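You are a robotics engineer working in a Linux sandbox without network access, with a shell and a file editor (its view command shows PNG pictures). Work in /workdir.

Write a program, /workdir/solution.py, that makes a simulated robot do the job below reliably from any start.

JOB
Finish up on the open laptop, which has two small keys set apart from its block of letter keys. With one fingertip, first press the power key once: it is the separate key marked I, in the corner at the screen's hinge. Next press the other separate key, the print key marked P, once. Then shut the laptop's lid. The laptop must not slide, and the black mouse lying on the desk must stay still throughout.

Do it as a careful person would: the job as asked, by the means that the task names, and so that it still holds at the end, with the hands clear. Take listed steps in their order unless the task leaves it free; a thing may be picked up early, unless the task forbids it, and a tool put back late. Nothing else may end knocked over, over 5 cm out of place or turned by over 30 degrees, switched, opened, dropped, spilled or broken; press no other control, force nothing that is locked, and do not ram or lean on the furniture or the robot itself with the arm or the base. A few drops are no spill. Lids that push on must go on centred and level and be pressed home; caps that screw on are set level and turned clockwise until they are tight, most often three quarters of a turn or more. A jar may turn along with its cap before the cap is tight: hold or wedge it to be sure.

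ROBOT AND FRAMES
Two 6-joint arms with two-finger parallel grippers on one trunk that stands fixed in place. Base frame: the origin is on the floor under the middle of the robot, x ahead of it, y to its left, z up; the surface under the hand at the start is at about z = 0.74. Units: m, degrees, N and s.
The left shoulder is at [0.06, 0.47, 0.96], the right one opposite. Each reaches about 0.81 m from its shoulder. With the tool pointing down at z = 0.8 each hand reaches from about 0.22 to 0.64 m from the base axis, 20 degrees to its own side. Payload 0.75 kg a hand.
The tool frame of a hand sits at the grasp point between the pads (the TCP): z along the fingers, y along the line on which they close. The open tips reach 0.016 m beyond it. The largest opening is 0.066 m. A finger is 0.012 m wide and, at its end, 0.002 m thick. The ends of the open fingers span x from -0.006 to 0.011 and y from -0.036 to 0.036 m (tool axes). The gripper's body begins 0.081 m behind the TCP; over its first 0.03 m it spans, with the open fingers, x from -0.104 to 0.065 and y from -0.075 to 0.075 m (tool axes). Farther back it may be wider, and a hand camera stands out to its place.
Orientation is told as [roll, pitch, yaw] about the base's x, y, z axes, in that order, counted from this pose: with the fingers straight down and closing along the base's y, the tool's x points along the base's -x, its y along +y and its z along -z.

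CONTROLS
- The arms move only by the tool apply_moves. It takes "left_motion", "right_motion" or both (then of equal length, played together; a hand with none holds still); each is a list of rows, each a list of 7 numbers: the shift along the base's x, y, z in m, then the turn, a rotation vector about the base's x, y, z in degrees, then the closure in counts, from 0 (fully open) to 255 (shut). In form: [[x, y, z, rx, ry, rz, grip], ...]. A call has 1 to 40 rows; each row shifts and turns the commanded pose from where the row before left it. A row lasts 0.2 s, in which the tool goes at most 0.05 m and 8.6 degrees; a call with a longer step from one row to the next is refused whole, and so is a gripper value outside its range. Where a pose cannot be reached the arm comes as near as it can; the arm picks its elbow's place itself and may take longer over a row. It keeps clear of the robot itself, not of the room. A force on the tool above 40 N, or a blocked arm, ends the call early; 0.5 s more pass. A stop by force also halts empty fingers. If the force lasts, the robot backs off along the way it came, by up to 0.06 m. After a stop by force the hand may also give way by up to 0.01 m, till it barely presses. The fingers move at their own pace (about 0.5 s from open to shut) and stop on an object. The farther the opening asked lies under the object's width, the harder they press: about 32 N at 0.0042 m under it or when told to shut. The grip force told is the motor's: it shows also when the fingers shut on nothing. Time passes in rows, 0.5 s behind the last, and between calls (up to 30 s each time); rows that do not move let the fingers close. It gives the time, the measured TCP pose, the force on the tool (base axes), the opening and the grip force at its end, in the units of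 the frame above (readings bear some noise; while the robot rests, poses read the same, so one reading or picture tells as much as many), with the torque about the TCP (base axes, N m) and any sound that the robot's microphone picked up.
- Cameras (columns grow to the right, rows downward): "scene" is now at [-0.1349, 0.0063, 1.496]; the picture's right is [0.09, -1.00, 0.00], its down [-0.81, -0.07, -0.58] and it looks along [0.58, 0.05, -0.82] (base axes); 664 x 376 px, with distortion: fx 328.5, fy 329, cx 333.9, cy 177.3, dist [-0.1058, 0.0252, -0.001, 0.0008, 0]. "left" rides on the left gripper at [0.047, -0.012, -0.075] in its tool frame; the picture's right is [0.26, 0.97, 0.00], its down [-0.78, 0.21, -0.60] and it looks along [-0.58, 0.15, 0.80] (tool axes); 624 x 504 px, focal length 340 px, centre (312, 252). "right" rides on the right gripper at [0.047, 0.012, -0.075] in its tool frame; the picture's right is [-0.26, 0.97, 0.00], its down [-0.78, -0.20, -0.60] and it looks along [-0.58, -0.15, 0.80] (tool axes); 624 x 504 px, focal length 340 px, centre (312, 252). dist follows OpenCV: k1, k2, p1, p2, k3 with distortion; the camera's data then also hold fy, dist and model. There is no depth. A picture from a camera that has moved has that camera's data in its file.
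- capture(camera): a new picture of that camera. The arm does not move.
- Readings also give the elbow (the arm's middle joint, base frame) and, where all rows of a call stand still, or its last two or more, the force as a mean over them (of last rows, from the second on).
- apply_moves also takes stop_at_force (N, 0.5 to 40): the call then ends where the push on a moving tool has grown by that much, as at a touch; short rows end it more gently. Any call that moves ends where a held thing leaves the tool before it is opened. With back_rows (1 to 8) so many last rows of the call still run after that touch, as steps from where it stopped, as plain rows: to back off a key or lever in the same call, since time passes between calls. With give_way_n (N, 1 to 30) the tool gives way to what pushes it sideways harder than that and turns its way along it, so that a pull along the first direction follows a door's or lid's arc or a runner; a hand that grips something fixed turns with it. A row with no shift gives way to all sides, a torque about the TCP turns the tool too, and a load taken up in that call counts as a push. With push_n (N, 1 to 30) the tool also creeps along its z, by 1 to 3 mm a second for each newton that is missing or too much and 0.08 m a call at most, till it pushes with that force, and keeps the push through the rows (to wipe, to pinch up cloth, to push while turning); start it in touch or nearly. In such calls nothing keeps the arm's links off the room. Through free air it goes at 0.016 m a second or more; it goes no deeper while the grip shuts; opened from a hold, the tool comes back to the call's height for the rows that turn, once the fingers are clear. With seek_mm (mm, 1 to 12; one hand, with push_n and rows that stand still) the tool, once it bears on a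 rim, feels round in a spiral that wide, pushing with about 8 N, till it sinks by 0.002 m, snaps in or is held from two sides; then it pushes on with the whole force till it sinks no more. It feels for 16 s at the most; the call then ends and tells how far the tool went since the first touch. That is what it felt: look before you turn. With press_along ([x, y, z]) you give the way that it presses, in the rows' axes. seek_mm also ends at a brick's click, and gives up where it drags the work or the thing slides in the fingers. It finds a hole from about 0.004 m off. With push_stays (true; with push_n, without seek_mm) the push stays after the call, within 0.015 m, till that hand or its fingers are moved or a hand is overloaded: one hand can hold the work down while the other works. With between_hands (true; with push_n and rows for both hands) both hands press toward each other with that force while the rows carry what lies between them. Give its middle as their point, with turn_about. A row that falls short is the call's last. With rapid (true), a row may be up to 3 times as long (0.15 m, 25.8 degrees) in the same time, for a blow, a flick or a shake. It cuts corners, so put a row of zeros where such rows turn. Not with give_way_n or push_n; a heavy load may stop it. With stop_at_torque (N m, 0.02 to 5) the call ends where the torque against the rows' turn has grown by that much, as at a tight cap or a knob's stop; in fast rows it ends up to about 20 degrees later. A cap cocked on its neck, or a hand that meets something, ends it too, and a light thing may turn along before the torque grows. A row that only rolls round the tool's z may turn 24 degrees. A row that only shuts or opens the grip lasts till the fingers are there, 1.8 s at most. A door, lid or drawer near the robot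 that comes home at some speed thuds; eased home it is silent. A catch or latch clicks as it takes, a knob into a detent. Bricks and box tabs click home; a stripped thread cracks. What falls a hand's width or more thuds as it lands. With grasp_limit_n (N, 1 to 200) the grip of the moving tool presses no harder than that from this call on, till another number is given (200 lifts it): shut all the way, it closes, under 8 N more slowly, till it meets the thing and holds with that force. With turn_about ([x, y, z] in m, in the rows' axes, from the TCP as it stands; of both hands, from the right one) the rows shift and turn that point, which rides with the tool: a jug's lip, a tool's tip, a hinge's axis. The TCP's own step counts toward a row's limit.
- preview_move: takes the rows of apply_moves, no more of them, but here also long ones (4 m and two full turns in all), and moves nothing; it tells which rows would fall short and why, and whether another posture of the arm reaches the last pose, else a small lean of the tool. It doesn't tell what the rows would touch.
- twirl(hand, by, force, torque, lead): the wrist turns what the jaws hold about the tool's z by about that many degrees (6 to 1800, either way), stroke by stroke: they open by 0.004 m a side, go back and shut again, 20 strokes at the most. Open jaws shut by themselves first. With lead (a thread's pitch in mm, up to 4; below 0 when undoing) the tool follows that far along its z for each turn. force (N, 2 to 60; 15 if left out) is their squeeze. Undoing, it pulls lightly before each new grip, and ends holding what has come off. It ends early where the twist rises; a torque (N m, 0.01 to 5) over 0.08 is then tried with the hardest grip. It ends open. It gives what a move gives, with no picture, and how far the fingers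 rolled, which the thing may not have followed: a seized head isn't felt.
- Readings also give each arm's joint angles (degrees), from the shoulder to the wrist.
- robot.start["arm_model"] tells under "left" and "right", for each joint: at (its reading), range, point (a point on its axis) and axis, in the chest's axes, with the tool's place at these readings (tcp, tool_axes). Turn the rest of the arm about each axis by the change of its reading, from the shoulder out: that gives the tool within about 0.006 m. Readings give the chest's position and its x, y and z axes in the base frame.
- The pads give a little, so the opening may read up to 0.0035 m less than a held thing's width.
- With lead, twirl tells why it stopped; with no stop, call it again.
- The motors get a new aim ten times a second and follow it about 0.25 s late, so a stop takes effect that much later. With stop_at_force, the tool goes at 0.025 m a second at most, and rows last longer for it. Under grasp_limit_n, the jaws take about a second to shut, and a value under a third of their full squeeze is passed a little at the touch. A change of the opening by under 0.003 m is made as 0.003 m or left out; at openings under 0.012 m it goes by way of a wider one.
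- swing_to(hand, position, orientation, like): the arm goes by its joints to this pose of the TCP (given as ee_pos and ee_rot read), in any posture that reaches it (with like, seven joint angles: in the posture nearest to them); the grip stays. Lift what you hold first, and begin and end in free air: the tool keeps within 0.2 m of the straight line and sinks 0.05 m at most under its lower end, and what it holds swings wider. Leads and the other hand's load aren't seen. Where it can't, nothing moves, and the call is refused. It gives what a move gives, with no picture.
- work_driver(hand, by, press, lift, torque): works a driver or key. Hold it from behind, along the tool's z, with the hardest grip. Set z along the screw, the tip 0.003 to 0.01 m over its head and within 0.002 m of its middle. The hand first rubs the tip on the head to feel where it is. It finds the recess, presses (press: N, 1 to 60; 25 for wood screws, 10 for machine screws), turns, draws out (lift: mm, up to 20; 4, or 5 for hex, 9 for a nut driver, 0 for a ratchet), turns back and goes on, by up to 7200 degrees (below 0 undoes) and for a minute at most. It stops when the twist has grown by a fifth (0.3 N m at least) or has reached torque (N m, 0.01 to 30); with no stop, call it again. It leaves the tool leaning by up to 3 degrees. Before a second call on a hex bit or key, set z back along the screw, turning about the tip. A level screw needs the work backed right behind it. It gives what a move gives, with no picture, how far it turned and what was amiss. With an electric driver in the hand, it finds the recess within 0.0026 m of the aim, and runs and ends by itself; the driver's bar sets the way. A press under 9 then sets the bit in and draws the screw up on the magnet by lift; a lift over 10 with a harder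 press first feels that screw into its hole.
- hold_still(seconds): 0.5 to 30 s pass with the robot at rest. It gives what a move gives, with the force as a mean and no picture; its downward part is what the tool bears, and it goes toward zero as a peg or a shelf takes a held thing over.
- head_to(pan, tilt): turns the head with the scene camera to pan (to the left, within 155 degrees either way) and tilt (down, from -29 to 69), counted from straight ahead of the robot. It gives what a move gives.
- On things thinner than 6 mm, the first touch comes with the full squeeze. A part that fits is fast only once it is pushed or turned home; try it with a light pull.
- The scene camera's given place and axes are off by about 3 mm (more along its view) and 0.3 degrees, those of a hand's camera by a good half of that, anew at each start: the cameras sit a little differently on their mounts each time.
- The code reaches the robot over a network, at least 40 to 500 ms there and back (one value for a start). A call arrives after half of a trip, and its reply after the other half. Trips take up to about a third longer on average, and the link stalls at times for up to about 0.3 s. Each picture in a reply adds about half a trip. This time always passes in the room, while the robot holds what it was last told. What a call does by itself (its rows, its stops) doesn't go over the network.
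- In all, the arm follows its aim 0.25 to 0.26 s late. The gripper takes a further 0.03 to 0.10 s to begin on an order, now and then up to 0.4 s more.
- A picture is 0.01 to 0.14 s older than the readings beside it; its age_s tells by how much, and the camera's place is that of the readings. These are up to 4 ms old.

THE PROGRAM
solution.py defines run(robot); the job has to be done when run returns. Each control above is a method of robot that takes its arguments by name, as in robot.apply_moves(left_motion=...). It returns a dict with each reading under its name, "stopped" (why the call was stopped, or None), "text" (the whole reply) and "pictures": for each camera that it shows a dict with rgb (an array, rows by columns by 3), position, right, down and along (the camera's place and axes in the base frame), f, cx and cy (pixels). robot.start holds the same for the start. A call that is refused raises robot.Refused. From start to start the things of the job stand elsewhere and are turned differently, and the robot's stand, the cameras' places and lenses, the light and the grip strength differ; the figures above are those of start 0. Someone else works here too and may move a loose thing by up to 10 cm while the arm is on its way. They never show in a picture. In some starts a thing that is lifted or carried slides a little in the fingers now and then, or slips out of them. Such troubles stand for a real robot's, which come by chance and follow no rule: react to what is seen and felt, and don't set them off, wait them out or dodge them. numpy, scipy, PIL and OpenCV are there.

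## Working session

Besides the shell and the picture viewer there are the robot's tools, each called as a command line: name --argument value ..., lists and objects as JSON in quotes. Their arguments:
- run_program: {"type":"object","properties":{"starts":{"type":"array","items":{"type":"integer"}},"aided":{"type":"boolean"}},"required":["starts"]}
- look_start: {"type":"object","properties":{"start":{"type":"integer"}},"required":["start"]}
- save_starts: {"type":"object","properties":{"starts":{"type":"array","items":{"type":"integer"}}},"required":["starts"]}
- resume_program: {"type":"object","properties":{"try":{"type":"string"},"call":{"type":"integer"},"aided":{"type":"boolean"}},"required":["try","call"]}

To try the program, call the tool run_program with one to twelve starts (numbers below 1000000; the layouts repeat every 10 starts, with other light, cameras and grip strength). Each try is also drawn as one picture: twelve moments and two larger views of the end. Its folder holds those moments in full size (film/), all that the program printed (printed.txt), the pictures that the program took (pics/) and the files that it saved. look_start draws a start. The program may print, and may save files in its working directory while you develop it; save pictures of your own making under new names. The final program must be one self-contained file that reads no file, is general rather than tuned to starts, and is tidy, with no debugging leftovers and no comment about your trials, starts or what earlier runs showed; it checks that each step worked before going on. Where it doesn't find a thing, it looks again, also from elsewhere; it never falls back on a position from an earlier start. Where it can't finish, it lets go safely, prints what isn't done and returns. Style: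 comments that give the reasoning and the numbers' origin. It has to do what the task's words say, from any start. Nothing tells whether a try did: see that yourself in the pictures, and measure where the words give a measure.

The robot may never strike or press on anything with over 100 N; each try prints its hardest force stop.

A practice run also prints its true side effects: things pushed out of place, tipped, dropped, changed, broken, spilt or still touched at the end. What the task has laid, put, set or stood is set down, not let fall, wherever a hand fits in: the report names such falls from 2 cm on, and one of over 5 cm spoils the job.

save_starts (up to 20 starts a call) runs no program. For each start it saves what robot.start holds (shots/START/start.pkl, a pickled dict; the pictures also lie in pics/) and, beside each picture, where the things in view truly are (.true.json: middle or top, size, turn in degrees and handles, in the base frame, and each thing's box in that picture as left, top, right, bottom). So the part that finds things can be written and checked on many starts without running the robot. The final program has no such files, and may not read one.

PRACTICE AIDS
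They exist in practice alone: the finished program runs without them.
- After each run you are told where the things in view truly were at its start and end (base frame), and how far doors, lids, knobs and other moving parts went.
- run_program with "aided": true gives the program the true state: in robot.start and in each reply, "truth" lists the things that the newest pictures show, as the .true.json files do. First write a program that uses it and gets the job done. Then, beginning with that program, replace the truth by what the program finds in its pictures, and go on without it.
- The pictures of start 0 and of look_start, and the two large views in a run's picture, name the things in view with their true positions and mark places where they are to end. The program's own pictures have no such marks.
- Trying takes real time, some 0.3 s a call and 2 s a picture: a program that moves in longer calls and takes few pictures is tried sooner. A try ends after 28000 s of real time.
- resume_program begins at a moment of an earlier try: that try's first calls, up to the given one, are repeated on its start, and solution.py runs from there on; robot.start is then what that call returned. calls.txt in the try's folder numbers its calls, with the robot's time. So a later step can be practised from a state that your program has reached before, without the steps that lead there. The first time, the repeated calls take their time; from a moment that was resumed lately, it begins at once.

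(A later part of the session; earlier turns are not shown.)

```bash
cd /workdir; ls; ls dev runs; wc -l dev/*.py; cat dev/main.py
```

```text
dev
pics
runs
shots
solution.py
start0
dev:
avg.py
ba.py
comp.py
comp_006_start0.npy
comp_006_start4.npy
comp_006_start8.npy
comp_007_start1.npy
comp_007_start2.npy
exp3.py
exp5.py
exp6.py
exp7.py
exp9.py
fing.py
k2.py
kin.py
lib.py
m_left.png
m_right.png
m_scene.png
main.py
mont.py
rect.py
sheet.py
t.png
t1.py
t2.py
tips.py
tr.py
vis.py
wrap.py

runs:
002_start0
003_start0
004_start0
006_start0
006_start4
006_start8
007_start1
007_start2
008_start2
009_start0
010_start4
   21 dev/avg.py
   46 dev/ba.py
   10 dev/comp.py
  158 dev/exp3.py
   39 dev/exp5.py
   44 dev/exp6.py
   54 dev/exp7.py
   22 dev/exp9.py
   61 dev/fing.py
   12 dev/k2.py
   36 dev/kin.py
   29 dev/lib.py
  474 dev/main.py
   11 dev/mont.py
   20 dev/rect.py
   14 dev/sheet.py
   13 dev/t1.py
   14 dev/t2.py
   18 dev/tips.py
    8 dev/tr.py
  122 dev/vis.py
   32 dev/wrap.py
 1258 total
"""Press a laptop's power key, then its print key, then shut its lid.

Poses are 4x4 matrices.  The laptop's frame has its origin in the middle of the
deck, x toward the hinge, y to the user's left and z up.
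"""
import cv2
import numpy as np
from numpy.linalg import inv, norm
from scipy.ndimage import map_coordinates
from scipy.optimize import least_squares
from scipy.spatial import cKDTree
from scipy.spatial.transform import Rotation

DECK_Z = 0.759
HALF_DEPTH, HALF_WIDTH = 0.122, 0.172
HINGE = np.array([0.119, 0.0, 0.005])
LID_LENGTH, LID_BACK = 0.240, 0.0075
POWER_KEY = np.array([0.092, -0.150, 0.003])
PRINT_KEY = np.array([0.0303, -0.150, 0.003])
LETTERS = [[0.0733 - 0.022 * row, 0.1486 - 0.0045 * row - 0.0234 * col, -0.001]
           for row, count in enumerate((10, 9, 9, 7)) for col in range(count)]
GLYPHS = np.array(LETTERS + [POWER_KEY, PRINT_KEY])

FINGER = np.array([[5.15, 65.14, 8.35], [8.05, 36.98, 21.85], [-0.18, 34.73, 18.17], [-17.69, 40.92, -12.58]]) / 1000
FINGERTIP = np.array([0.0, 0.034, 0.016])
FINGERS_DOWN = np.diag([-1.0, 1.0, -1.0])
UP = np.array([0.0, 0.0, 1.0])
PUSH_RADIUS = 0.205


class Trouble(Exception):
    """A step did not work and cannot be put right."""


class LostSight(Exception):
    """The laptop is not where it was last seen."""


# ---------------------------------------------------------------- geometry

def pose(rotation=np.eye(3), position=(0, 0, 0)):
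    matrix = np.eye(4)
    matrix[:3, :3], matrix[:3, 3] = rotation, position
    return matrix


def turn(axes, degrees):
    return Rotation.from_euler(axes, degrees, degrees=True).as_matrix()


def spin(vector):
    return Rotation.from_rotvec(vector).as_matrix()


def carry(frame, points):
    return np.asarray(points, float) @ frame[:3, :3].T + frame[:3, 3]


def shifted(frame, shift):
    return pose(frame[:3, :3], frame[:3, 3] + shift)


def placed(rotation, point, where):
    """The pose of that rotation which puts the tool's `point` at `where`."""
    return pose(rotation, where - rotation @ point)


def on_lid(angle, radius, y=0.0, behind=LID_BACK):
    """A point of the lid's back, in the laptop's frame; angle 0 is shut."""
    c, s = np.cos(np.radians(angle)), np.sin(np.radians(angle))
    return HINGE + [behind * s - radius * c, y, behind * c + radius * s]


# ---------------------------------------------------------------- pictures

def camera_pose(picture):
    axes = np.array([picture["right"], picture["down"], picture["along"]]).T
    return pose(Rotation.from_matrix(axes).as_matrix(), picture["position"])


def project(picture, camera, points):
    local = carry(inv(camera), points)
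    depth = np.maximum(local[..., 2], 1e-3)
    x, y = np.clip(local[..., 0] / depth, -2, 2), np.clip(local[..., 1] / depth, -2, 2)
    k1, k2, p1, p2, k3 = picture.get("dist", (0,) * 5)
    r2 = x * x + y * y
    k = 1 + r2 * (k1 + r2 * (k2 + r2 * k3))
    u = x * k + 2 * p1 * x * y + p2 * (r2 + 2 * x * x)
    v = y * k + 2 * p2 * x * y + p1 * (r2 + 2 * y * y)
    return np.stack([picture["f"] * u + picture["cx"] - 0.5,
                     picture.get("fy", picture["f"]) * v + picture["cy"] - 0.5], -1)


def plan_view(picture, camera, image, xs, ys):
    x, y = np.meshgrid(xs, ys, indexing="ij")
    pixels = project(picture, camera, np.stack([x, y, 0 * x], -1)).astype(np.float32)
    return cv2.remap(image.astype(np.float32), pixels[..., 0], pixels[..., 1], cv2.INTER_LINEAR)


def brightness(picture):
    return np.log(picture["rgb"].max(2).astype(np.float32) + 20)


def sample(image, pixels):
    return map_coordinates(image, [pixels[..., 1], pixels[..., 0]], order=1, cval=np.nan)


def search_desk(picture, around, span, yaws, cell):
    xs = np.arange(-HALF_DEPTH - 0.03, HALF_DEPTH - 0.005, cell)
    ys = np.arange(-HALF_WIDTH - 0.02, HALF_WIDTH + 0.02, cell)
    x, y = np.meshgrid(xs, ys, indexing="ij")

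    def detail(image):
        return cv2.GaussianBlur(image, (0, 0), 0.002 / cell) - cv2.GaussianBlur(image, (0, 0), 0.009 / cell)

    outside = np.maximum(-HALF_DEPTH - 0.007 - x, abs(y) - HALF_WIDTH)
    slab = np.clip(outside / cell + 0.5, 0, 1).astype(np.float32)
    dots = sum(np.exp(-((x - gx) ** 2 + (y - gy) ** 2) / (2 * 0.004 ** 2)) for gx, gy, _ in GLYPHS)
    (top, bottom), (left, right) = np.searchsorted(xs, [-0.01, 0.09]), np.searchsorted(ys, [-0.16, 0.16])
    dots = detail(dots.astype(np.float32))[top:bottom, left:right]

    n = int(span / cell)
    wide_x, wide_y = (v[0] + cell * np.arange(-n, len(v) + n) for v in (xs, ys))
    image, found = brightness(picture), []
    for yaw in yaws:
        frame = pose(turn("z", yaw), around)
        plan = plan_view(picture, inv(frame) @ camera_pose(picture), image, wide_x, wide_y)
        block = detail(plan)[top:bottom + 2 * n, left:right + 2 * n]
        score = (cv2.matchTemplate(plan, slab, cv2.TM_CCOEFF_NORMED)
                 + cv2.matchTemplate(block, dots, cv2.TM_CCOEFF_NORMED)) / 2
        row, col = np.unravel_index(score.argmax(), score.shape)
        found.append((score.max(), yaw, frame @ pose(position=[(row - n) * cell, (col - n) * cell, 0])))
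    return max(found, key=lambda entry: entry[0])


def open_laptop_in(picture):
    _, yaw, frame = search_desk(picture, [0.42, 0.0, DECK_Z], 0.35, range(-45, 46, 3), 0.004)
    score, _, frame = search_desk(picture, frame[:3, 3], 0.012, yaw + np.arange(-2.5, 2.6, 0.5), 0.001)
    note('scene', score, frame[:3, 3], yaw)
    return frame if score > 0.65 else None


def lid_angle_in(picture, camera, angles, ys, clear=None, signed=True):
    image = brightness(picture)
    if clear is not None:
        image[~clear] = np.nan
    scores = []
    for angle in angles:
        edge, beyond, within = (project(picture, camera, [on_lid(a, r, y) for y in ys])
                                for a, r in ((angle, LID_LENGTH), (angle + 1, LID_LENGTH), (angle, 0.0)))
        along = (edge[-1] - edge[0]) / norm(edge[-1] - edge[0])
        across = np.array([along[1], -along[0]])
        across *= 1.5 * np.sign(across @ (beyond - edge).mean(0))
        step = sample(image, edge + across) - sample(image, edge - across)
        scores.append(np.nan_to_num(np.clip(step, -0.6, 0.6)).mean())
    return angles[np.argmax(scores)], max(scores)


def finger_outlines(picture, mount):
    return [project(picture, mount, FINGER * [1, side, 1]) for side in (-1, 1)]


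def clear_of_fingers(picture, mount):
    mask = np.zeros(picture["rgb"].shape[:2], np.uint8)
    for upper, a, b, lower in finger_outlines(picture, mount):
        corners = np.array([a + 20 * (upper - a), a, b, b + 20 * (lower - b)]).astype(np.int32)
        cv2.fillPoly(mask, [corners], 1)
    return cv2.dilate(mask, np.ones((11, 11), np.uint8)) == 0


def fit_mount(pictures, mount):
    return mount


def find_marks(picture, camera, clear, margin):
    cell = 0.0005
    xs = np.arange(-0.01 - margin, 0.105 + margin, cell)
    ys = np.arange(-0.165 - margin, 0.165 + margin, cell)
    grey = cv2.GaussianBlur(plan_view(picture, camera, picture["rgb"].mean(2), xs, ys), (0, 0), 0.8)
    seen = cv2.erode(plan_view(picture, camera, clear, xs, ys), np.ones((3, 3), np.uint8)) > 0.99
    ground = cv2.blur(cv2.morphologyEx(grey, cv2.MORPH_OPEN, np.ones((17, 17), np.uint8)), (5, 5))
    lift = (grey - ground) / (ground + 15)
    _, labels, boxes, _ = cv2.connectedComponentsWithStats((lift > 0.3).astype(np.uint8))
    marks = []
    for label, (col, row, width, height, area) in enumerate(boxes):
        box = np.s_[row:row + height, col:col + width]
        if label == 0 or not (8 <= height <= 32 and width <= 32 and area >= 12):
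            continue
        mark = np.where(labels[box] == label, lift[box], 0)
        if mark.max() < 0.5 or not seen[box][mark > 0].all():
            continue
        rows, cols = np.nonzero(mark > 0.5 * np.percentile(mark[mark > 0], 90))
        marks.append([xs[row] + cell * (rows.min() + rows.max()) / 2,
                      ys[col] + cell * (cols.min() + cols.max()) / 2, 0.0])
    return np.array(marks).reshape(-1, 3)


def pair_glyphs(picture, camera, pixels, gate):
    gap, nearest = cKDTree(pixels).query(project(picture, camera, GLYPHS))
    glyphs = np.nonzero(gap * abs(carry(inv(camera), GLYPHS)[:, 2]) / picture["f"] < gate)[0]
    return glyphs, pixels[nearest[glyphs]]


def fit_camera(picture, start, points, pixels, stiffness):
    def moved(v):
        return pose(spin(v[:3]) @ start[:3, :3], start[:3, 3] + v[3:])

    def misses(v):
        return np.r_[(project(picture, moved(v), points) - pixels).ravel(), stiffness * v[:3]]

    return moved(least_squares(misses, np.zeros(6), loss="soft_l1", x_scale=[1, 1, 1, 0.15, 0.15, 0.15]).x)


def settle_camera(picture, camera, pixels, stiffness):
    fitted = camera
    for gate in (0.008, 0.005, 0.002):
        glyphs, seen = pair_glyphs(picture, fitted, pixels, gate)
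        if len(glyphs) < 4:
            return camera, glyphs[:0]
        fitted = fit_camera(picture, camera, GLYPHS[glyphs], seen, stiffness)
    return fitted, pair_glyphs(picture, fitted, pixels, 0.0015)[0]


def acquire_camera(picture, guess, clear):
    reach = 0.07
    marks = find_marks(picture, guess, clear, reach)
    if len(marks) < 20:
        return None
    tree, trials = cKDTree(marks[:, :2]), []
    for yaw in range(-9, 10, 3):
        model = (GLYPHS @ turn("z", yaw).T)[:, :2]
        shifts = (marks[:, None, :2] - model).reshape(-1, 2)
        shifts = shifts[norm(shifts, axis=1) < reach]
        scores = np.exp(-(tree.query(model + shifts[:, None])[0] / 0.005) ** 2).sum(1)
        trials += [(score, yaw, shift) for score, shift in zip(scores, shifts)]
    pixels, tried = project(picture, guess, marks), []
    for _, yaw, shift in sorted(trials, key=lambda trial: -trial[0]):
        if any(norm(shift - other) < 0.012 for other in tried):
            continue
        tried.append(shift)
        camera, glyphs = settle_camera(picture, inv(pose(turn("z", yaw), [*shift, 0])) @ guess, pixels, 10)
        if len(glyphs) >= 20 and glyphs[-2] >= len(LETTERS):
            return camera
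        if len(tried) == 8:
            break
    return None


def track_camera(picture, guess, clear):
    marks = find_marks(picture, guess, clear, 0.008)
    if len(marks) < 5:
        return None
    camera, glyphs = settle_camera(picture, guess, project(picture, guess, marks), 60)
    note('track', len(marks), len(glyphs), glyphs[-2:])
    return camera if len(glyphs) >= max(5, 0.5 * len(marks)) else None


# ---------------------------------------------------------------- the arms

class Hand:
    def __init__(self, robot, side):
        self.robot, self.side = robot, side
        self.sign = 1 if side == "left" else -1
        self.model = robot.start["arm_model"][side]
        self.shoulder = np.add(self.model["point"][1], robot.start["chest position"])
        self.reading = robot.start
        self.aim = self.measured()
        self.mount = inv(self.measured()) @ camera_pose(robot.start["pictures"][side])
        self.clicks = 0

    def measured(self):
        rotation = turn("xyz", self.reading[f"{self.side}_ee_rot"]) @ FINGERS_DOWN
        return pose(rotation, self.reading[f"{self.side}_ee_pos"])

    def picture(self):
        reply = self.robot.capture(camera=self.side)
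        self.clicks += reply["text"].count("click")
        return reply["pictures"][self.side]

    def move(self, *poses, step=0.03):
        rows = []
        for target in poses:
            shift = target[:3, 3] - self.aim[:3, 3]
            twist = Rotation.from_matrix(target[:3, :3] @ self.aim[:3, :3].T).as_rotvec(degrees=True)
            count = max(1, int(np.ceil(max(norm(shift) / step, norm(twist) / 7.5))))
            rows += [[*(shift / count).tolist(), *(twist / count).tolist(), 0]] * count
            self.aim = target
        for first in range(0, len(rows), 40):
            self.reading = self.robot.apply_moves(**{f"{self.side}_motion": rows[first:first + 40]})
            self.clicks += self.reading["text"].count("click")
            if self.reading["stopped"]:
                self.aim = self.measured()
                raise Trouble(f"the {self.side} arm was stopped: {self.reading['stopped']}")

    def shoulder_axis(self):
        swivel = self.reading[f"{self.side}_joint angles"][0] - self.model["at"][0]
        return spin(np.radians(swivel) * np.array(self.model["axis"][0])) @ self.model["axis"][1]

    def nod_direction(self):
        way = np.cross(self.shoulder_axis(), carry(self.aim, FINGERTIP) - self.shoulder)
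        return way / way[2]

    def nod(self, rise, step):
        axis = self.shoulder_axis()
        angle = rise / np.cross(axis, carry(self.aim, FINGERTIP) - self.shoulder)[2]
        count = int(np.ceil(abs(rise) / step))
        self.move(*(placed(spin(axis * angle * (i + 1) / count), self.shoulder, self.shoulder) @ self.aim
                    for i in range(count)))

    def reaches(self, tool):
        _, shoulder, _, elbow, _, wrist, _ = np.array(self.model["point"])
        centre = carry(tool, [0, 0, -norm(wrist - self.model["tcp"])])
        return norm(centre - self.shoulder) < 0.96 * (norm(elbow - shoulder) + norm(wrist - elbow))

    def park_pose(self, yaw=0):
        return pose(turn("z", yaw) @ FINGERS_DOWN, self.shoulder + [0.18, -0.16 * self.sign, 0.16])

    def park(self):
        yaw = Rotation.from_matrix(self.aim[:3, :3] @ FINGERS_DOWN).as_euler("zyx", degrees=True)[0]
        yaw = (yaw + 135) % 360 - 135 if self.side == "right" else yaw
        raised = shifted(self.aim, UP * max(0.0, 1.08 - self.aim[2, 3]))
        self.move(raised, self.park_pose(yaw / 2), self.park_pose())


# ---------------------------------------------------------------- the job

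def scene_picture(robot):
    return robot.capture(camera="scene")["pictures"]["scene"]


def find_laptop(robot):
    for head in (None, (0, 48), (25, 48), (-25, 48), (0, 35)):
        if head:
            robot.head_to(pan=head[0], tilt=head[1])
        picture = scene_picture(robot)
        laptop = open_laptop_in(picture)
        if laptop is not None:
            angle, score = lid_angle_in(picture, inv(laptop) @ camera_pose(picture), np.arange(70, 112, 0.5), np.linspace(-0.16, 0.16, 40))
            note('lid', angle, score)
            return laptop, angle
    raise Trouble("no open laptop is in sight")


class KeyPresser:
    def __init__(self, hand):
        self.hand = hand
        self.to_laptop = None
        self.laptop = None

    def tip(self):
        return carry(self.to_laptop @ self.read_camera @ inv(self.true_mount), FINGERTIP)

    def look(self, acquire=False):
        picture = self.hand.picture()
        self.read_camera = camera_pose(picture)
        clear = clear_of_fingers(picture, self.true_mount)
        camera = self.to_laptop @ self.read_camera
        before = self.tip()
        if acquire:
            camera = acquire_camera(picture, camera, clear)
        if camera is not None:
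            camera = track_camera(picture, camera, clear)
        if camera is None:
            raise LostSight
        self.to_laptop = camera @ inv(self.read_camera)
        note('tip', self.tip() * 1e3, 'change', (self.tip() - before) * 1e3)

    def steer(self, target):
        self.hand.move(shifted(self.hand.aim, self.laptop[:3, :3] @ (target - self.tip())), step=0.015)
        self.look()

    def approach(self):
        hand = self.hand
        self.laptop, lid = find_laptop(hand.robot)
        self.to_laptop = inv(self.laptop)
        pitch = np.clip(122 - lid, 22, 32)
        self.rotation = self.laptop[:3, :3] @ turn("xy", [12, -pitch]) @ turn("z", 180) @ FINGERS_DOWN
        pictures = [hand.picture()]
        for yaw in (45, 90, 135):
            hand.move(hand.park_pose(yaw))
            pictures.append(hand.picture())
        hand.move(placed(self.rotation, FINGERTIP, carry(self.laptop, POWER_KEY + [-0.07, 0.0, 0.28])),
                  placed(self.rotation, FINGERTIP, carry(self.laptop, POWER_KEY + [-0.05, 0.01, 0.15])))
        self.true_mount = fit_mount(pictures, hand.mount)
        self.look(acquire=True)

    def press(self, key):
        hand = self.hand
        self.steer(key + [-0.012, 0, 0.075])
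        for height in (0.045, 0.025, 0.012):
            slant = self.laptop[:3, :3].T @ hand.nod_direction() * [0.6, 0.6, 1]
            self.steer(key + [0, 0, height] + slant * [1, 1, 0] * 0.012)
        clicks = hand.clicks
        hand.nod(key[2] + 0.003 - self.tip()[2], 0.003)
        for _ in range(14):
            self.look()
            if hand.clicks > clicks:
                break
            hand.nod(-0.001, 0.003)
        hand.nod(-0.002, 0.003)
        self.look()
        note('clicks down', hand.clicks - clicks)
        hand.nod(0.045, 0.012)
        self.look()
        note('clicks all', hand.clicks - clicks)
        hand.move(shifted(hand.aim, UP * 0.07))
        self.look()


def lid_tool(hand, laptop, lean):
    toward = (laptop[:3, :3].T @ (carry(laptop, HINGE) - hand.shoulder))
    axis = np.cross(toward, UP)
    return laptop[:3, :3] @ spin(axis / norm(axis) * np.radians(lean)) @ turn("z", -90 * hand.sign) @ FINGERS_DOWN


def shut_lid(robot, hands):
    laptop, lid = find_laptop(robot)
    hand = min(hands, key=lambda h: norm(h.shoulder - carry(laptop, HINGE)))
    tip = FINGERTIP * [1, hand.sign, 1]

    def tool(angle, lean, y, radius=PUSH_RADIUS, behind=LID_BACK):
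        return placed(lid_tool(hand, laptop, lean), tip, carry(laptop, on_lid(angle, radius, y, behind)))

    def entry(lean, y):
        rotation = lid_tool(hand, laptop, lean)
        edge = carry(laptop, on_lid(lid, LID_LENGTH, y))
        return placed(rotation, tip * [1, 0.4, 1] - [0, 0, 0.035], edge)

    choices = [(lean, hand.sign * y) for lean in (10, 15, 20, 25, 30) for y in (0.04, 0.07, 0.10)]
    lean, y = next((c for c in choices if hand.reaches(shifted(entry(*c), UP * 0.04))), choices[-1])
    note('lean', lean, y)

    def above(height):
        return entry(lean, y) @ pose(position=[0, 0, -height])

    hand.move(shifted(above(0.11), laptop[:3, :3] @ [-0.12, 0, 0]), above(0.11), above(0.07))
    picture = hand.picture()
    seen, score = lid_angle_in(picture, inv(laptop) @ camera_pose(picture), np.arange(lid - 8, lid + 8, 0.1),
                               y - hand.sign * np.linspace(-0.03, 0.12, 60), clear_of_fingers(picture, hand.mount))
    note('lid from hand', seen, score, 'lag', (hand.measured()[:3, 3] - hand.aim[:3, 3]) * 1e3)
    lid = seen
    lag = hand.measured()[:3, 3] - hand.aim[:3, 3]
    hand.move(shifted(above(0.05), -lag), shifted(above(0), -lag), step=0.012)
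    hand.picture()
    start = carry(inv(laptop) @ hand.aim, tip) - HINGE
    start = np.degrees(np.arctan2(start[2], -start[0])) - 2
    note('start', start, 'lag', (hand.measured()[:3, 3] - hand.aim[:3, 3]) * 1e3)
    for chunk in np.array_split(np.arange(start - 2, 4, -2.0), 6):
        hand.move(*(tool(a, lean * np.clip((a - 20) / 70, 0, 1), y) for a in chunk), step=0.02)
        scene_picture(robot)
        t = carry(inv(laptop) @ hand.measured(), tip) - HINGE
        note('arc', chunk[-1], 'r', norm(t[[0, 2]]) * 1e3, np.degrees(np.arctan2(t[2], -t[0])), 'lag', (hand.measured()[:3, 3] - hand.aim[:3, 3]) * 1e3, hand.reading[f"{hand.side}_wrist_force"])
    for _ in range(20):
        before = hand.measured()[2, 3]
        hand.move(shifted(hand.aim, -0.003 * UP), step=0.001)
        force = hand.reading[f"{hand.side}_wrist_force"][2]
        scene_picture(robot)
        note('home', (before - hand.measured()[2, 3]) * 1e3, force, (carry(inv(laptop) @ hand.measured(), tip)[2] - HINGE[2] - LID_BACK) * 1e3)
        if before - hand.measured()[2, 3] < 0.001 and force > 8:
            break
    hand.park()
    scene_picture(robot)


def run(robot):
    hands = left, right = Hand(robot, "left"), Hand(robot, "right")
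    for hand in hands:
        hand.park()
    presser = KeyPresser(right)
    presser.approach()
    presser.press(POWER_KEY)
    presser.press(PRINT_KEY)
    right.park()
    shut_lid(robot, hands)
```

```bash
cd /workdir; cat dev/wrap.py dev/sheet.py dev/fing.py dev/kin.py
```

```text
# ---- development wrapper
import pickle
np.set_printoptions(precision=1, suppress=True, linewidth=170)
NOTES = []
def note(*a):
    NOTES.append(' '.join(f'{x:.2f}' if isinstance(x, (float, np.floating)) else str(x) for x in a))
class Spy:
    def __init__(s, r):
        s.r = r; s.start = r.start; s.Refused = r.Refused; s.log = []; s.last = r.start
    def __getattr__(s, n):
        def call(**k):
            rep = getattr(s.r, n)(**k)
            heard = [l for l in rep['text'].split('\n') if l.startswith('heard')]
            if heard: note('   ', heard[0], 'call', len(s.log))
            if 'time' in rep: s.last = rep
            if n == 'capture':
                rep['reading'] = {a: b for a, b in s.last.items() if a not in ('pictures', 'truth')}
                s.log.append((k['camera'], rep))
                if 'truth' in rep:
                    T = {t['name']: t for t in rep['truth']}
                    g = lambda n, k: T.get(n, {}).get(k)
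                    note(f"  #{len(s.log)-1} {k['camera']} keys", g('laptop power key', 'now'), g('laptop print key', 'now'), 'lid', g('laptop lid', 'now'), g('laptop', 'centre'), g('mouse', 'centre'))
            return rep
        return call
_run = run
def run(robot):
    spy = Spy(robot)
    try: _run(spy)
    finally:
        pickle.dump(spy.log, open('log.pkl', 'wb')); open('notes.txt', 'w').write('\n'.join(NOTES) + '\n')
import pickle,sys,cv2,numpy as np
def sheet(ims,cols=3,gamma=.6,out='/workdir/dev/t.png',scale=1):
    H=max(i.shape[0] for i in ims);W=max(i.shape[1] for i in ims)
    o=np.zeros((H*((len(ims)+cols-1)//cols),W*cols,3),np.uint8)
    for k,i in enumerate(ims):
        i=(255*(i/255.)**gamma).astype(np.uint8)[...,::-1].copy()
        cv2.putText(i,str(k),(5,22),0,.8,(0,255,255),2)
        o[k//cols*H:k//cols*H+i.shape[0],k%cols*W:k%cols*W+i.shape[1]]=i
    if scale!=1:o=cv2.resize(o,None,fx=scale,fy=scale,interpolation=cv2.INTER_AREA)
    cv2.imwrite(out,o)
if __name__=='__main__':
    L=pickle.load(open(sys.argv[1]+'/log.pkl','rb'))
    idx=[int(a) for a in sys.argv[2].split(',')] if len(sys.argv)>2 else range(len(L))
    sheet([list(L[i][1]['pictures'].values())[0]['rgb'] for i in idx],scale=float(sys.argv[3]) if len(sys.argv)>3 else 1)
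import pickle,glob,sys
from vis import *
from scipy import ndimage as ni
np.set_printoptions(precision=2,suppress=True,linewidth=170)
R0=np.diag([-1.,1,-1])
def tool(rep,side='right'): return pose(turn('xyz',rep[side+'_ee_rot'])@R0,rep[side+'_ee_pos'])
data=[]
for r in sorted(glob.glob('runs/*')):
    if not (r[5:8] in('006','007') or int(r[5:8])>=9): continue
    try: L=pickle.load(open(f'{r}/log.pkl','rb'))
    except Exception: continue
    pic=L[0][1]['pictures']['right']
    im=np.max([x[1]['pictures']['right']['rgb'].max(2) for x in L[:5]],0)
    data.append((r,pic,inv(tool(L[0][1]['reading']))@camera_pose(pic),im))
for s in range(40):
    d=pickle.load(open(f'shots/{s}/start.pkl','rb'));pic=d['pictures']['right']
    data.append((str(s),pic,inv(tool(d))@camera_pose(pic),pic['rgb'].max(2)))
M=np.array([d[2][:3,3] for d in data])*1e3;print(M.mean(0),M.std(0))
def tri(a,b):
    pic,m=data[0][1:3]
    f=lambda p:np.r_[project(pic,m,p*[1,-1,1])-a,project(pic,m,p)-b]
    s=least_squares(f,[0,.033,.016]);return s.x
V=np.array([tri((100,247),(560,143)),tri((193,200),(428,140)),tri((208,227),(425,172)),tri((186,330),(490,290))])
print(V*1e3)
def segs(V):
    out=[]
    for sg in(-1,1):
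        W=V*[1,sg,1]
        for i,(a,b,n) in enumerate(((0,.9,14),(.25,.8,8),(.1,1,14))):
            out.append((W[i],W[i+1],np.linspace(a,b,n),sg))
    return out
def edges(pic,m,im,V,w):
    g=cv2.GaussianBlur(im.astype(np.float32),(0,0),.8);res=[]
    for a,b,ts,sg in segs(V):
        pa,pb=project(pic,m,np.array([a,b]));t=(pb-pa)/np.linalg.norm(pb-pa);n=np.array([t[1],-t[0]])*-sg
        base=project(pic,m,a+ts[:,None]*(b-a));off=np.arange(-w,w+.01,.5)
        P=base[:,None]+off[:,None]*n
        pr=ni.map_coordinates(g,[P[...,1],P[...,0]],order=1)
        gr=pr[:,3:]-pr[:,:-3];k=gr.argmax(1)
        ok=gr.max(1)>8
        res.append((base+(off[k]+.75)[:,None]*n)[ok])
    return res
def miss(pic,m,V,E):
    o=[]
    for (a,b,ts,sg),e in zip(segs(V),E):
        pa,pb=project(pic,m,np.array([a,b]));t=(pb-pa)/np.linalg.norm(pb-pa)
        o.append((e-pa)@[t[1],-t[0]])
    return np.concatenate(o)
def sh(m,t): return pose(m[:3,:3],m[:3,3]+t)
T=np.zeros((len(data),3))
for w in(18,8,4,3):
    Es=[edges(p,sh(m,t),im,V,w) for (r,p,m,im),t in zip(data,T)]
    V0=V.copy()
    def f(x):
        V=x[:12].reshape(4,3);T=x[12:].reshape(-1,3)
        return np.concatenate([miss(p,sh(m,t),V,E) for (r,p,m,im),t,E in zip(data,T,Es)]+[T.ravel()/.002,T.mean(0)*3e4,(V-V0).ravel()/.002])
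    s=least_squares(f,np.r_[V.ravel(),T.ravel()],loss='cauchy' if w<10 else 'soft_l1',x_scale=.001,max_nfev=15)
    V=s.x[:12].reshape(4,3);T=s.x[12:].reshape(-1,3)
    print(w,np.median(abs(s.fun)))
print(V*1e3);print(T.std(0)*1e3)
for (r,p,m,im),t,E in list(zip(data,T,Es))[:len(data)-30]: print(r,t*1e3,m[:3,3]*1e3,[len(e) for e in E],np.median(abs(miss(p,sh(m,t),V,E))).round(2))
import pickle,numpy as np
from scipy.spatial.transform import Rotation as Ro
from scipy.optimize import least_squares
d=pickle.load(open('/workdir/shots/0/start.pkl','rb'))
R0=np.diag([-1.,1,-1])
def fk(side,q):
    m=d['arm_model'][side]
    R=np.eye(3);t=np.zeros(3);pts=[]
    for a,p,ax,qq in zip(m['at'],m['point'],m['axis'],q):
        p=np.array(p);ax=np.array(ax)
        pts.append(R@p+t+[0,0,.96])
        if np.linalg.norm(ax)<.1: continue
        r=Ro.from_rotvec(ax/np.linalg.norm(ax)*np.radians(qq-a)).as_matrix()
        t=R@(p-r@p)+t;R=R@r
    return R@np.array(m['tcp'])+t+[0,0,.96],R@np.array(m['tool_axes']).T,pts
def ik(side,p,R,q0=None):
    m=d['arm_model'][side]
    idx=[0,1,3,4,5,6]
    q0=np.array(m['at'] if q0 is None else q0,float)
    lo=np.array(m['range'])[idx,0];hi=np.array(m['range'])[idx,1]
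    def f(x):
        q=q0.copy();q[idx]=x
        pp,RR,_=fk(side,q)
        return np.r_[(pp-p)*1000,Ro.from_matrix(RR@R.T).as_rotvec()*200]
    s=least_squares(f,np.clip(q0[idx],lo+1e-3,hi-1e-3),bounds=(lo,hi))
    q=q0.copy();q[idx]=s.x
    return q,np.linalg.norm(s.fun)
def rpy(r,p,y): return Ro.from_euler('xyz',[r,p,y],degrees=True).as_matrix()@R0
if __name__=='__main__':
    np.set_printoptions(precision=3,suppress=True,linewidth=150)
    for key in ([.472,-.07,.762],[.522,-.07,.762],[.472,-.02,.762],[.41,-.12,.762]):
      for yaw in (0,90,135,160,180):
        for rx,ry in((12,-22),(-12,-22)):
            R=Ro.from_euler('xy',[rx,ry],degrees=True).as_matrix()@rpy(0,0,yaw)
            q,e=ik('right',np.array(key)-R@[0,0,.016],R,[45,0,0,90,0,60,45-yaw])
            print(key,yaw,rx,ry,q.round(0),round(e,1))
```

```bash
cd /workdir; d=runs/010_start4; grep -v '^xtrack' $d/notes.txt | paste -sd'|' | sed 's/|  #/\n#/g'; python dev/sheet.py $d 0,1,2,3,4,5,6,7,8 0.9; cat dev/comp.py; python -c "
import pickle
d=pickle.load(open('shots/0/start.pkl','rb'))
print(d['arm_model']['right']); print(d.keys())
"; cat shots/0/pics/*scene.true.json 2>/dev/null | head -80; ls shots/0 shots/0/pics
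```

```text
  #0 scene keys -0.00 -0.00 lid 100.20 None [0.501, -0.194, 0.76]|scene 0.89 [0.4 0.1 0.8] 0|lid 96.50 0.60
#1 right keys None None lid 100.20 None [0.501, -0.194, 0.76]
#2 right keys -0.00 -0.00 lid 100.20 None [0.501, -0.194, 0.76]
#3 right keys None None lid 100.20 None [0.501, -0.194, 0.76]
#4 right keys None -0.00 lid 100.20 None [0.501, -0.194, 0.76]
#5 right keys -0.00 -0.00 lid 100.20 [0.43, 0.08, 0.751] [0.501, -0.194, 0.76]|track 26 26 [35 36]|tip [  40.3 -156.7  154.1] change [  3.7 -14.6  -5.3]
#6 right keys -0.00 -0.00 lid 100.20 [0.43, 0.08, 0.751] [0.501, -0.194, 0.76]|track 13 12 [35 36]|tip [  77.1 -155.1   74.7] change [5.6 0.1 3.1]
#7 right keys -0.00 -0.00 lid 100.20 [0.43, 0.08, 0.751] [0.501, -0.194, 0.76]|track 6 5 [27 36]|tip [  94.6 -147.7   45. ] change [2.  0.8 1.1]
#8 right keys -0.00 -0.00 lid 100.20 [0.43, 0.08, 0.751] [0.501, -0.194, 0.76]|track 5 4 [27 36]
import pickle,glob,numpy as np,cv2
from sheet import sheet
ims=[]
for r in ('006_start0','006_start4','006_start8','007_start1','007_start2'):
    L=pickle.load(open(f'runs/{r}/log.pkl','rb'))
    g=[x[1]['pictures']['right']['rgb'] for x in L[:5]]
    m=np.max(g,0);ims.append(m)
    np.save(f'dev/comp_{r}.npy',m)
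ims.append(g[1])
sheet(ims,gamma=.7,scale=.8)
{'at': [60.15, 16.95, 0.0, 54.38, 0.02, 109.28, 60.09], 'range': [[-175.0, 175.0], [-104.0, 70.0], [0.0, 0.0], [2.0, 178.0], [-175.0, 175.0], [-105.0, 126.0], [-175.0, 175.0]], 'point': [[0.06, -0.47, -0.0481], [0.06, -0.47, 0.0], [0.06, -0.47, 0.0], [0.1319, -0.3447, 0.2696], [0.2262, -0.1804, 0.3336], [0.2733, -0.0982, 0.3657], [0.2727, -0.0992, 0.2609]], 'axis': [[0.0, 0.0, 1.0], [-0.8673, 0.4977, 0.0], [0.0, 0.0, 0.0], [-0.8673, 0.4977, 0.0], [0.4715, 0.8217, 0.3201], [-0.8674, 0.4976, 0.0004], [-0.0056, -0.009, -0.9999]], 'slides': [False, False, False, False, False, False, False], 'tcp': [0.2723, -0.1, 0.1659], 'tool_axes': [[-1.0, -0.0005, 0.0049], [-0.0005, 1.0, -0.009], [-0.0048, -0.009, -0.9999]]}
dict_keys(['stopped', 'text', 'time', 'left_ee_pos', 'left_ee_rot', 'left_wrist_force', 'left_moment', 'left_gripper_width', 'left_finger_force', 'left_joint angles', 'left_elbow', 'right_ee_pos', 'right_ee_rot', 'right_wrist_force', 'right_moment', 'right_gripper_width', 'right_finger_force', 'right_joint angles', 'right_elbow', 'chest position', 'chest axes', 'head pan, tilt', 'pictures', 'arm_model'])
{"time_s": 0.0, "things": [{"name": "laptop power key", "centre": [0.472, -0.07, 0.759], "handles": [[0.472, -0.07, 0.762]], "moves": "slides", "axis": [0.0, 0.0, -1.0], "now": -0.0, "shut_open": [0.0, 0.003]}, {"name": "laptop print key", "centre": [0.41, -0.07, 0.759], "handles": [[0.41, -0.07, 0.762]], "moves": "slides", "axis": [0.0, 0.0, -1.0], "now": -0.0, "shut_open": [0.0, 0.003], "box": [375, 171, 381, 176]}, {"name": "laptop lid", "centre": [0.524, 0.08, 0.88], "handles": [[0.545, 0.08, 0.998]], "moves": "turns", "axis": [0.0, 1.0, 0.0], "pivot": [0.499, 0.08, 0.764], "now": 100.2, "shut_open": [0.0, 105.0], "box":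 [258, 64, 391, 149]}, {"name": "mouse", "centre": [0.397, -0.207, 0.76], "size": [0.062, 0.103, 0.034], "yaw": 130.0, "tilt": 0, "foot_top_z": [0.743, 0.777], "box": [410, 167, 444, 198]}, {"name": "laptop", "centre": [0.38, 0.08, 0.751], "size": [0.344, 0.244, 0.016], "yaw": -90.0, "tilt": 0, "foot_top_z": [0.742, 0.759], "box": [251, 143, 385, 226]}, {"name": "desk mat", "centre": [0.38, 0.0, 0.741], "size": [0.57, 0.295, 0.002], "yaw": -90.0, "tilt": 0, "foot_top_z": [0.74, 0.743], "box": [239, 139, 461, 241]}, {"name": "laptop cord", "centre": [0.513, 0.225, 0.745], "corners": [[0.372, 0.369, 0.742], [0.32, 0.254, 0.75], [0.629, 0.065, 0.742], [0.7, 0.17, 0.772]], "top_z": 0.772, "box": [220, 134, 268, 196]}]}shots/0:
pics
start.pkl

shots/0/pics:
000_left.json
000_left.png
000_left.true.json
000_right.json
000_right.png
000_right.true.json
000_scene.json
000_scene.png
000_scene.true.json
```

View /workdir/dev/t.png

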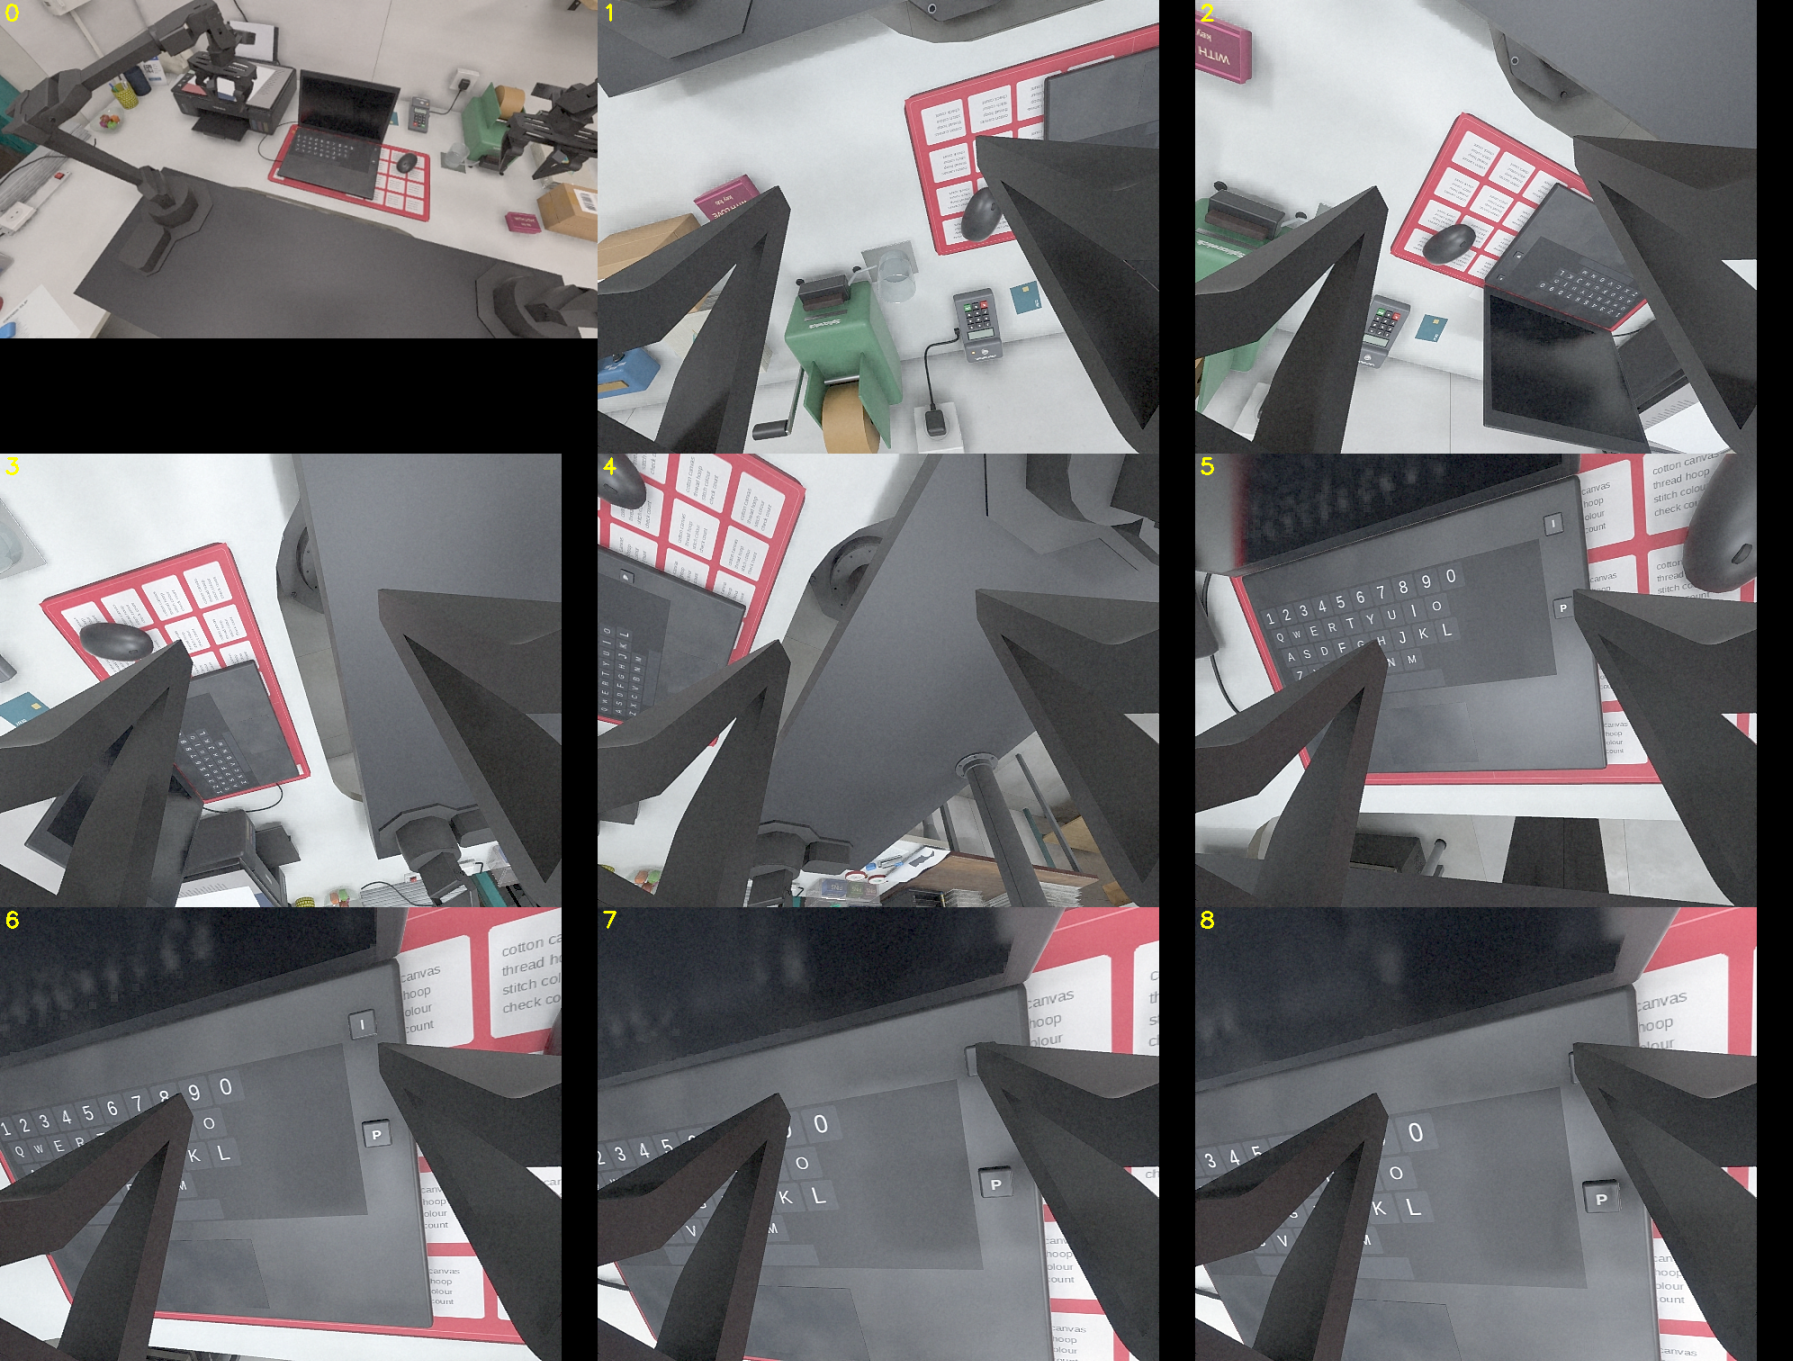

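```bash
cd /workdir; cat > dev/z.py <<'E'
import pickle,numpy as np,cv2
L=pickle.load(open('runs/010_start4/log.pkl','rb'))
m=np.max([x[1]['pictures']['right']['rgb'] for x in L[1:6]],0)
a=L[1][1]['pictures']['right']['rgb']
def crop(im,x,y): return cv2.resize((255*(im[y:y+180,x:x+180]/255.)**.5).astype(np.uint8),None,fx=4,fy=4,interpolation=cv2.INTER_CUBIC)
o=np.vstack([np.hstack([crop(im,60,170),crop(im,390,110)]) for im in (m,a)])
cv2.imwrite('dev/t.png',o[...,::-1])
E
python dev/z.py
```

```text
(no output)
```

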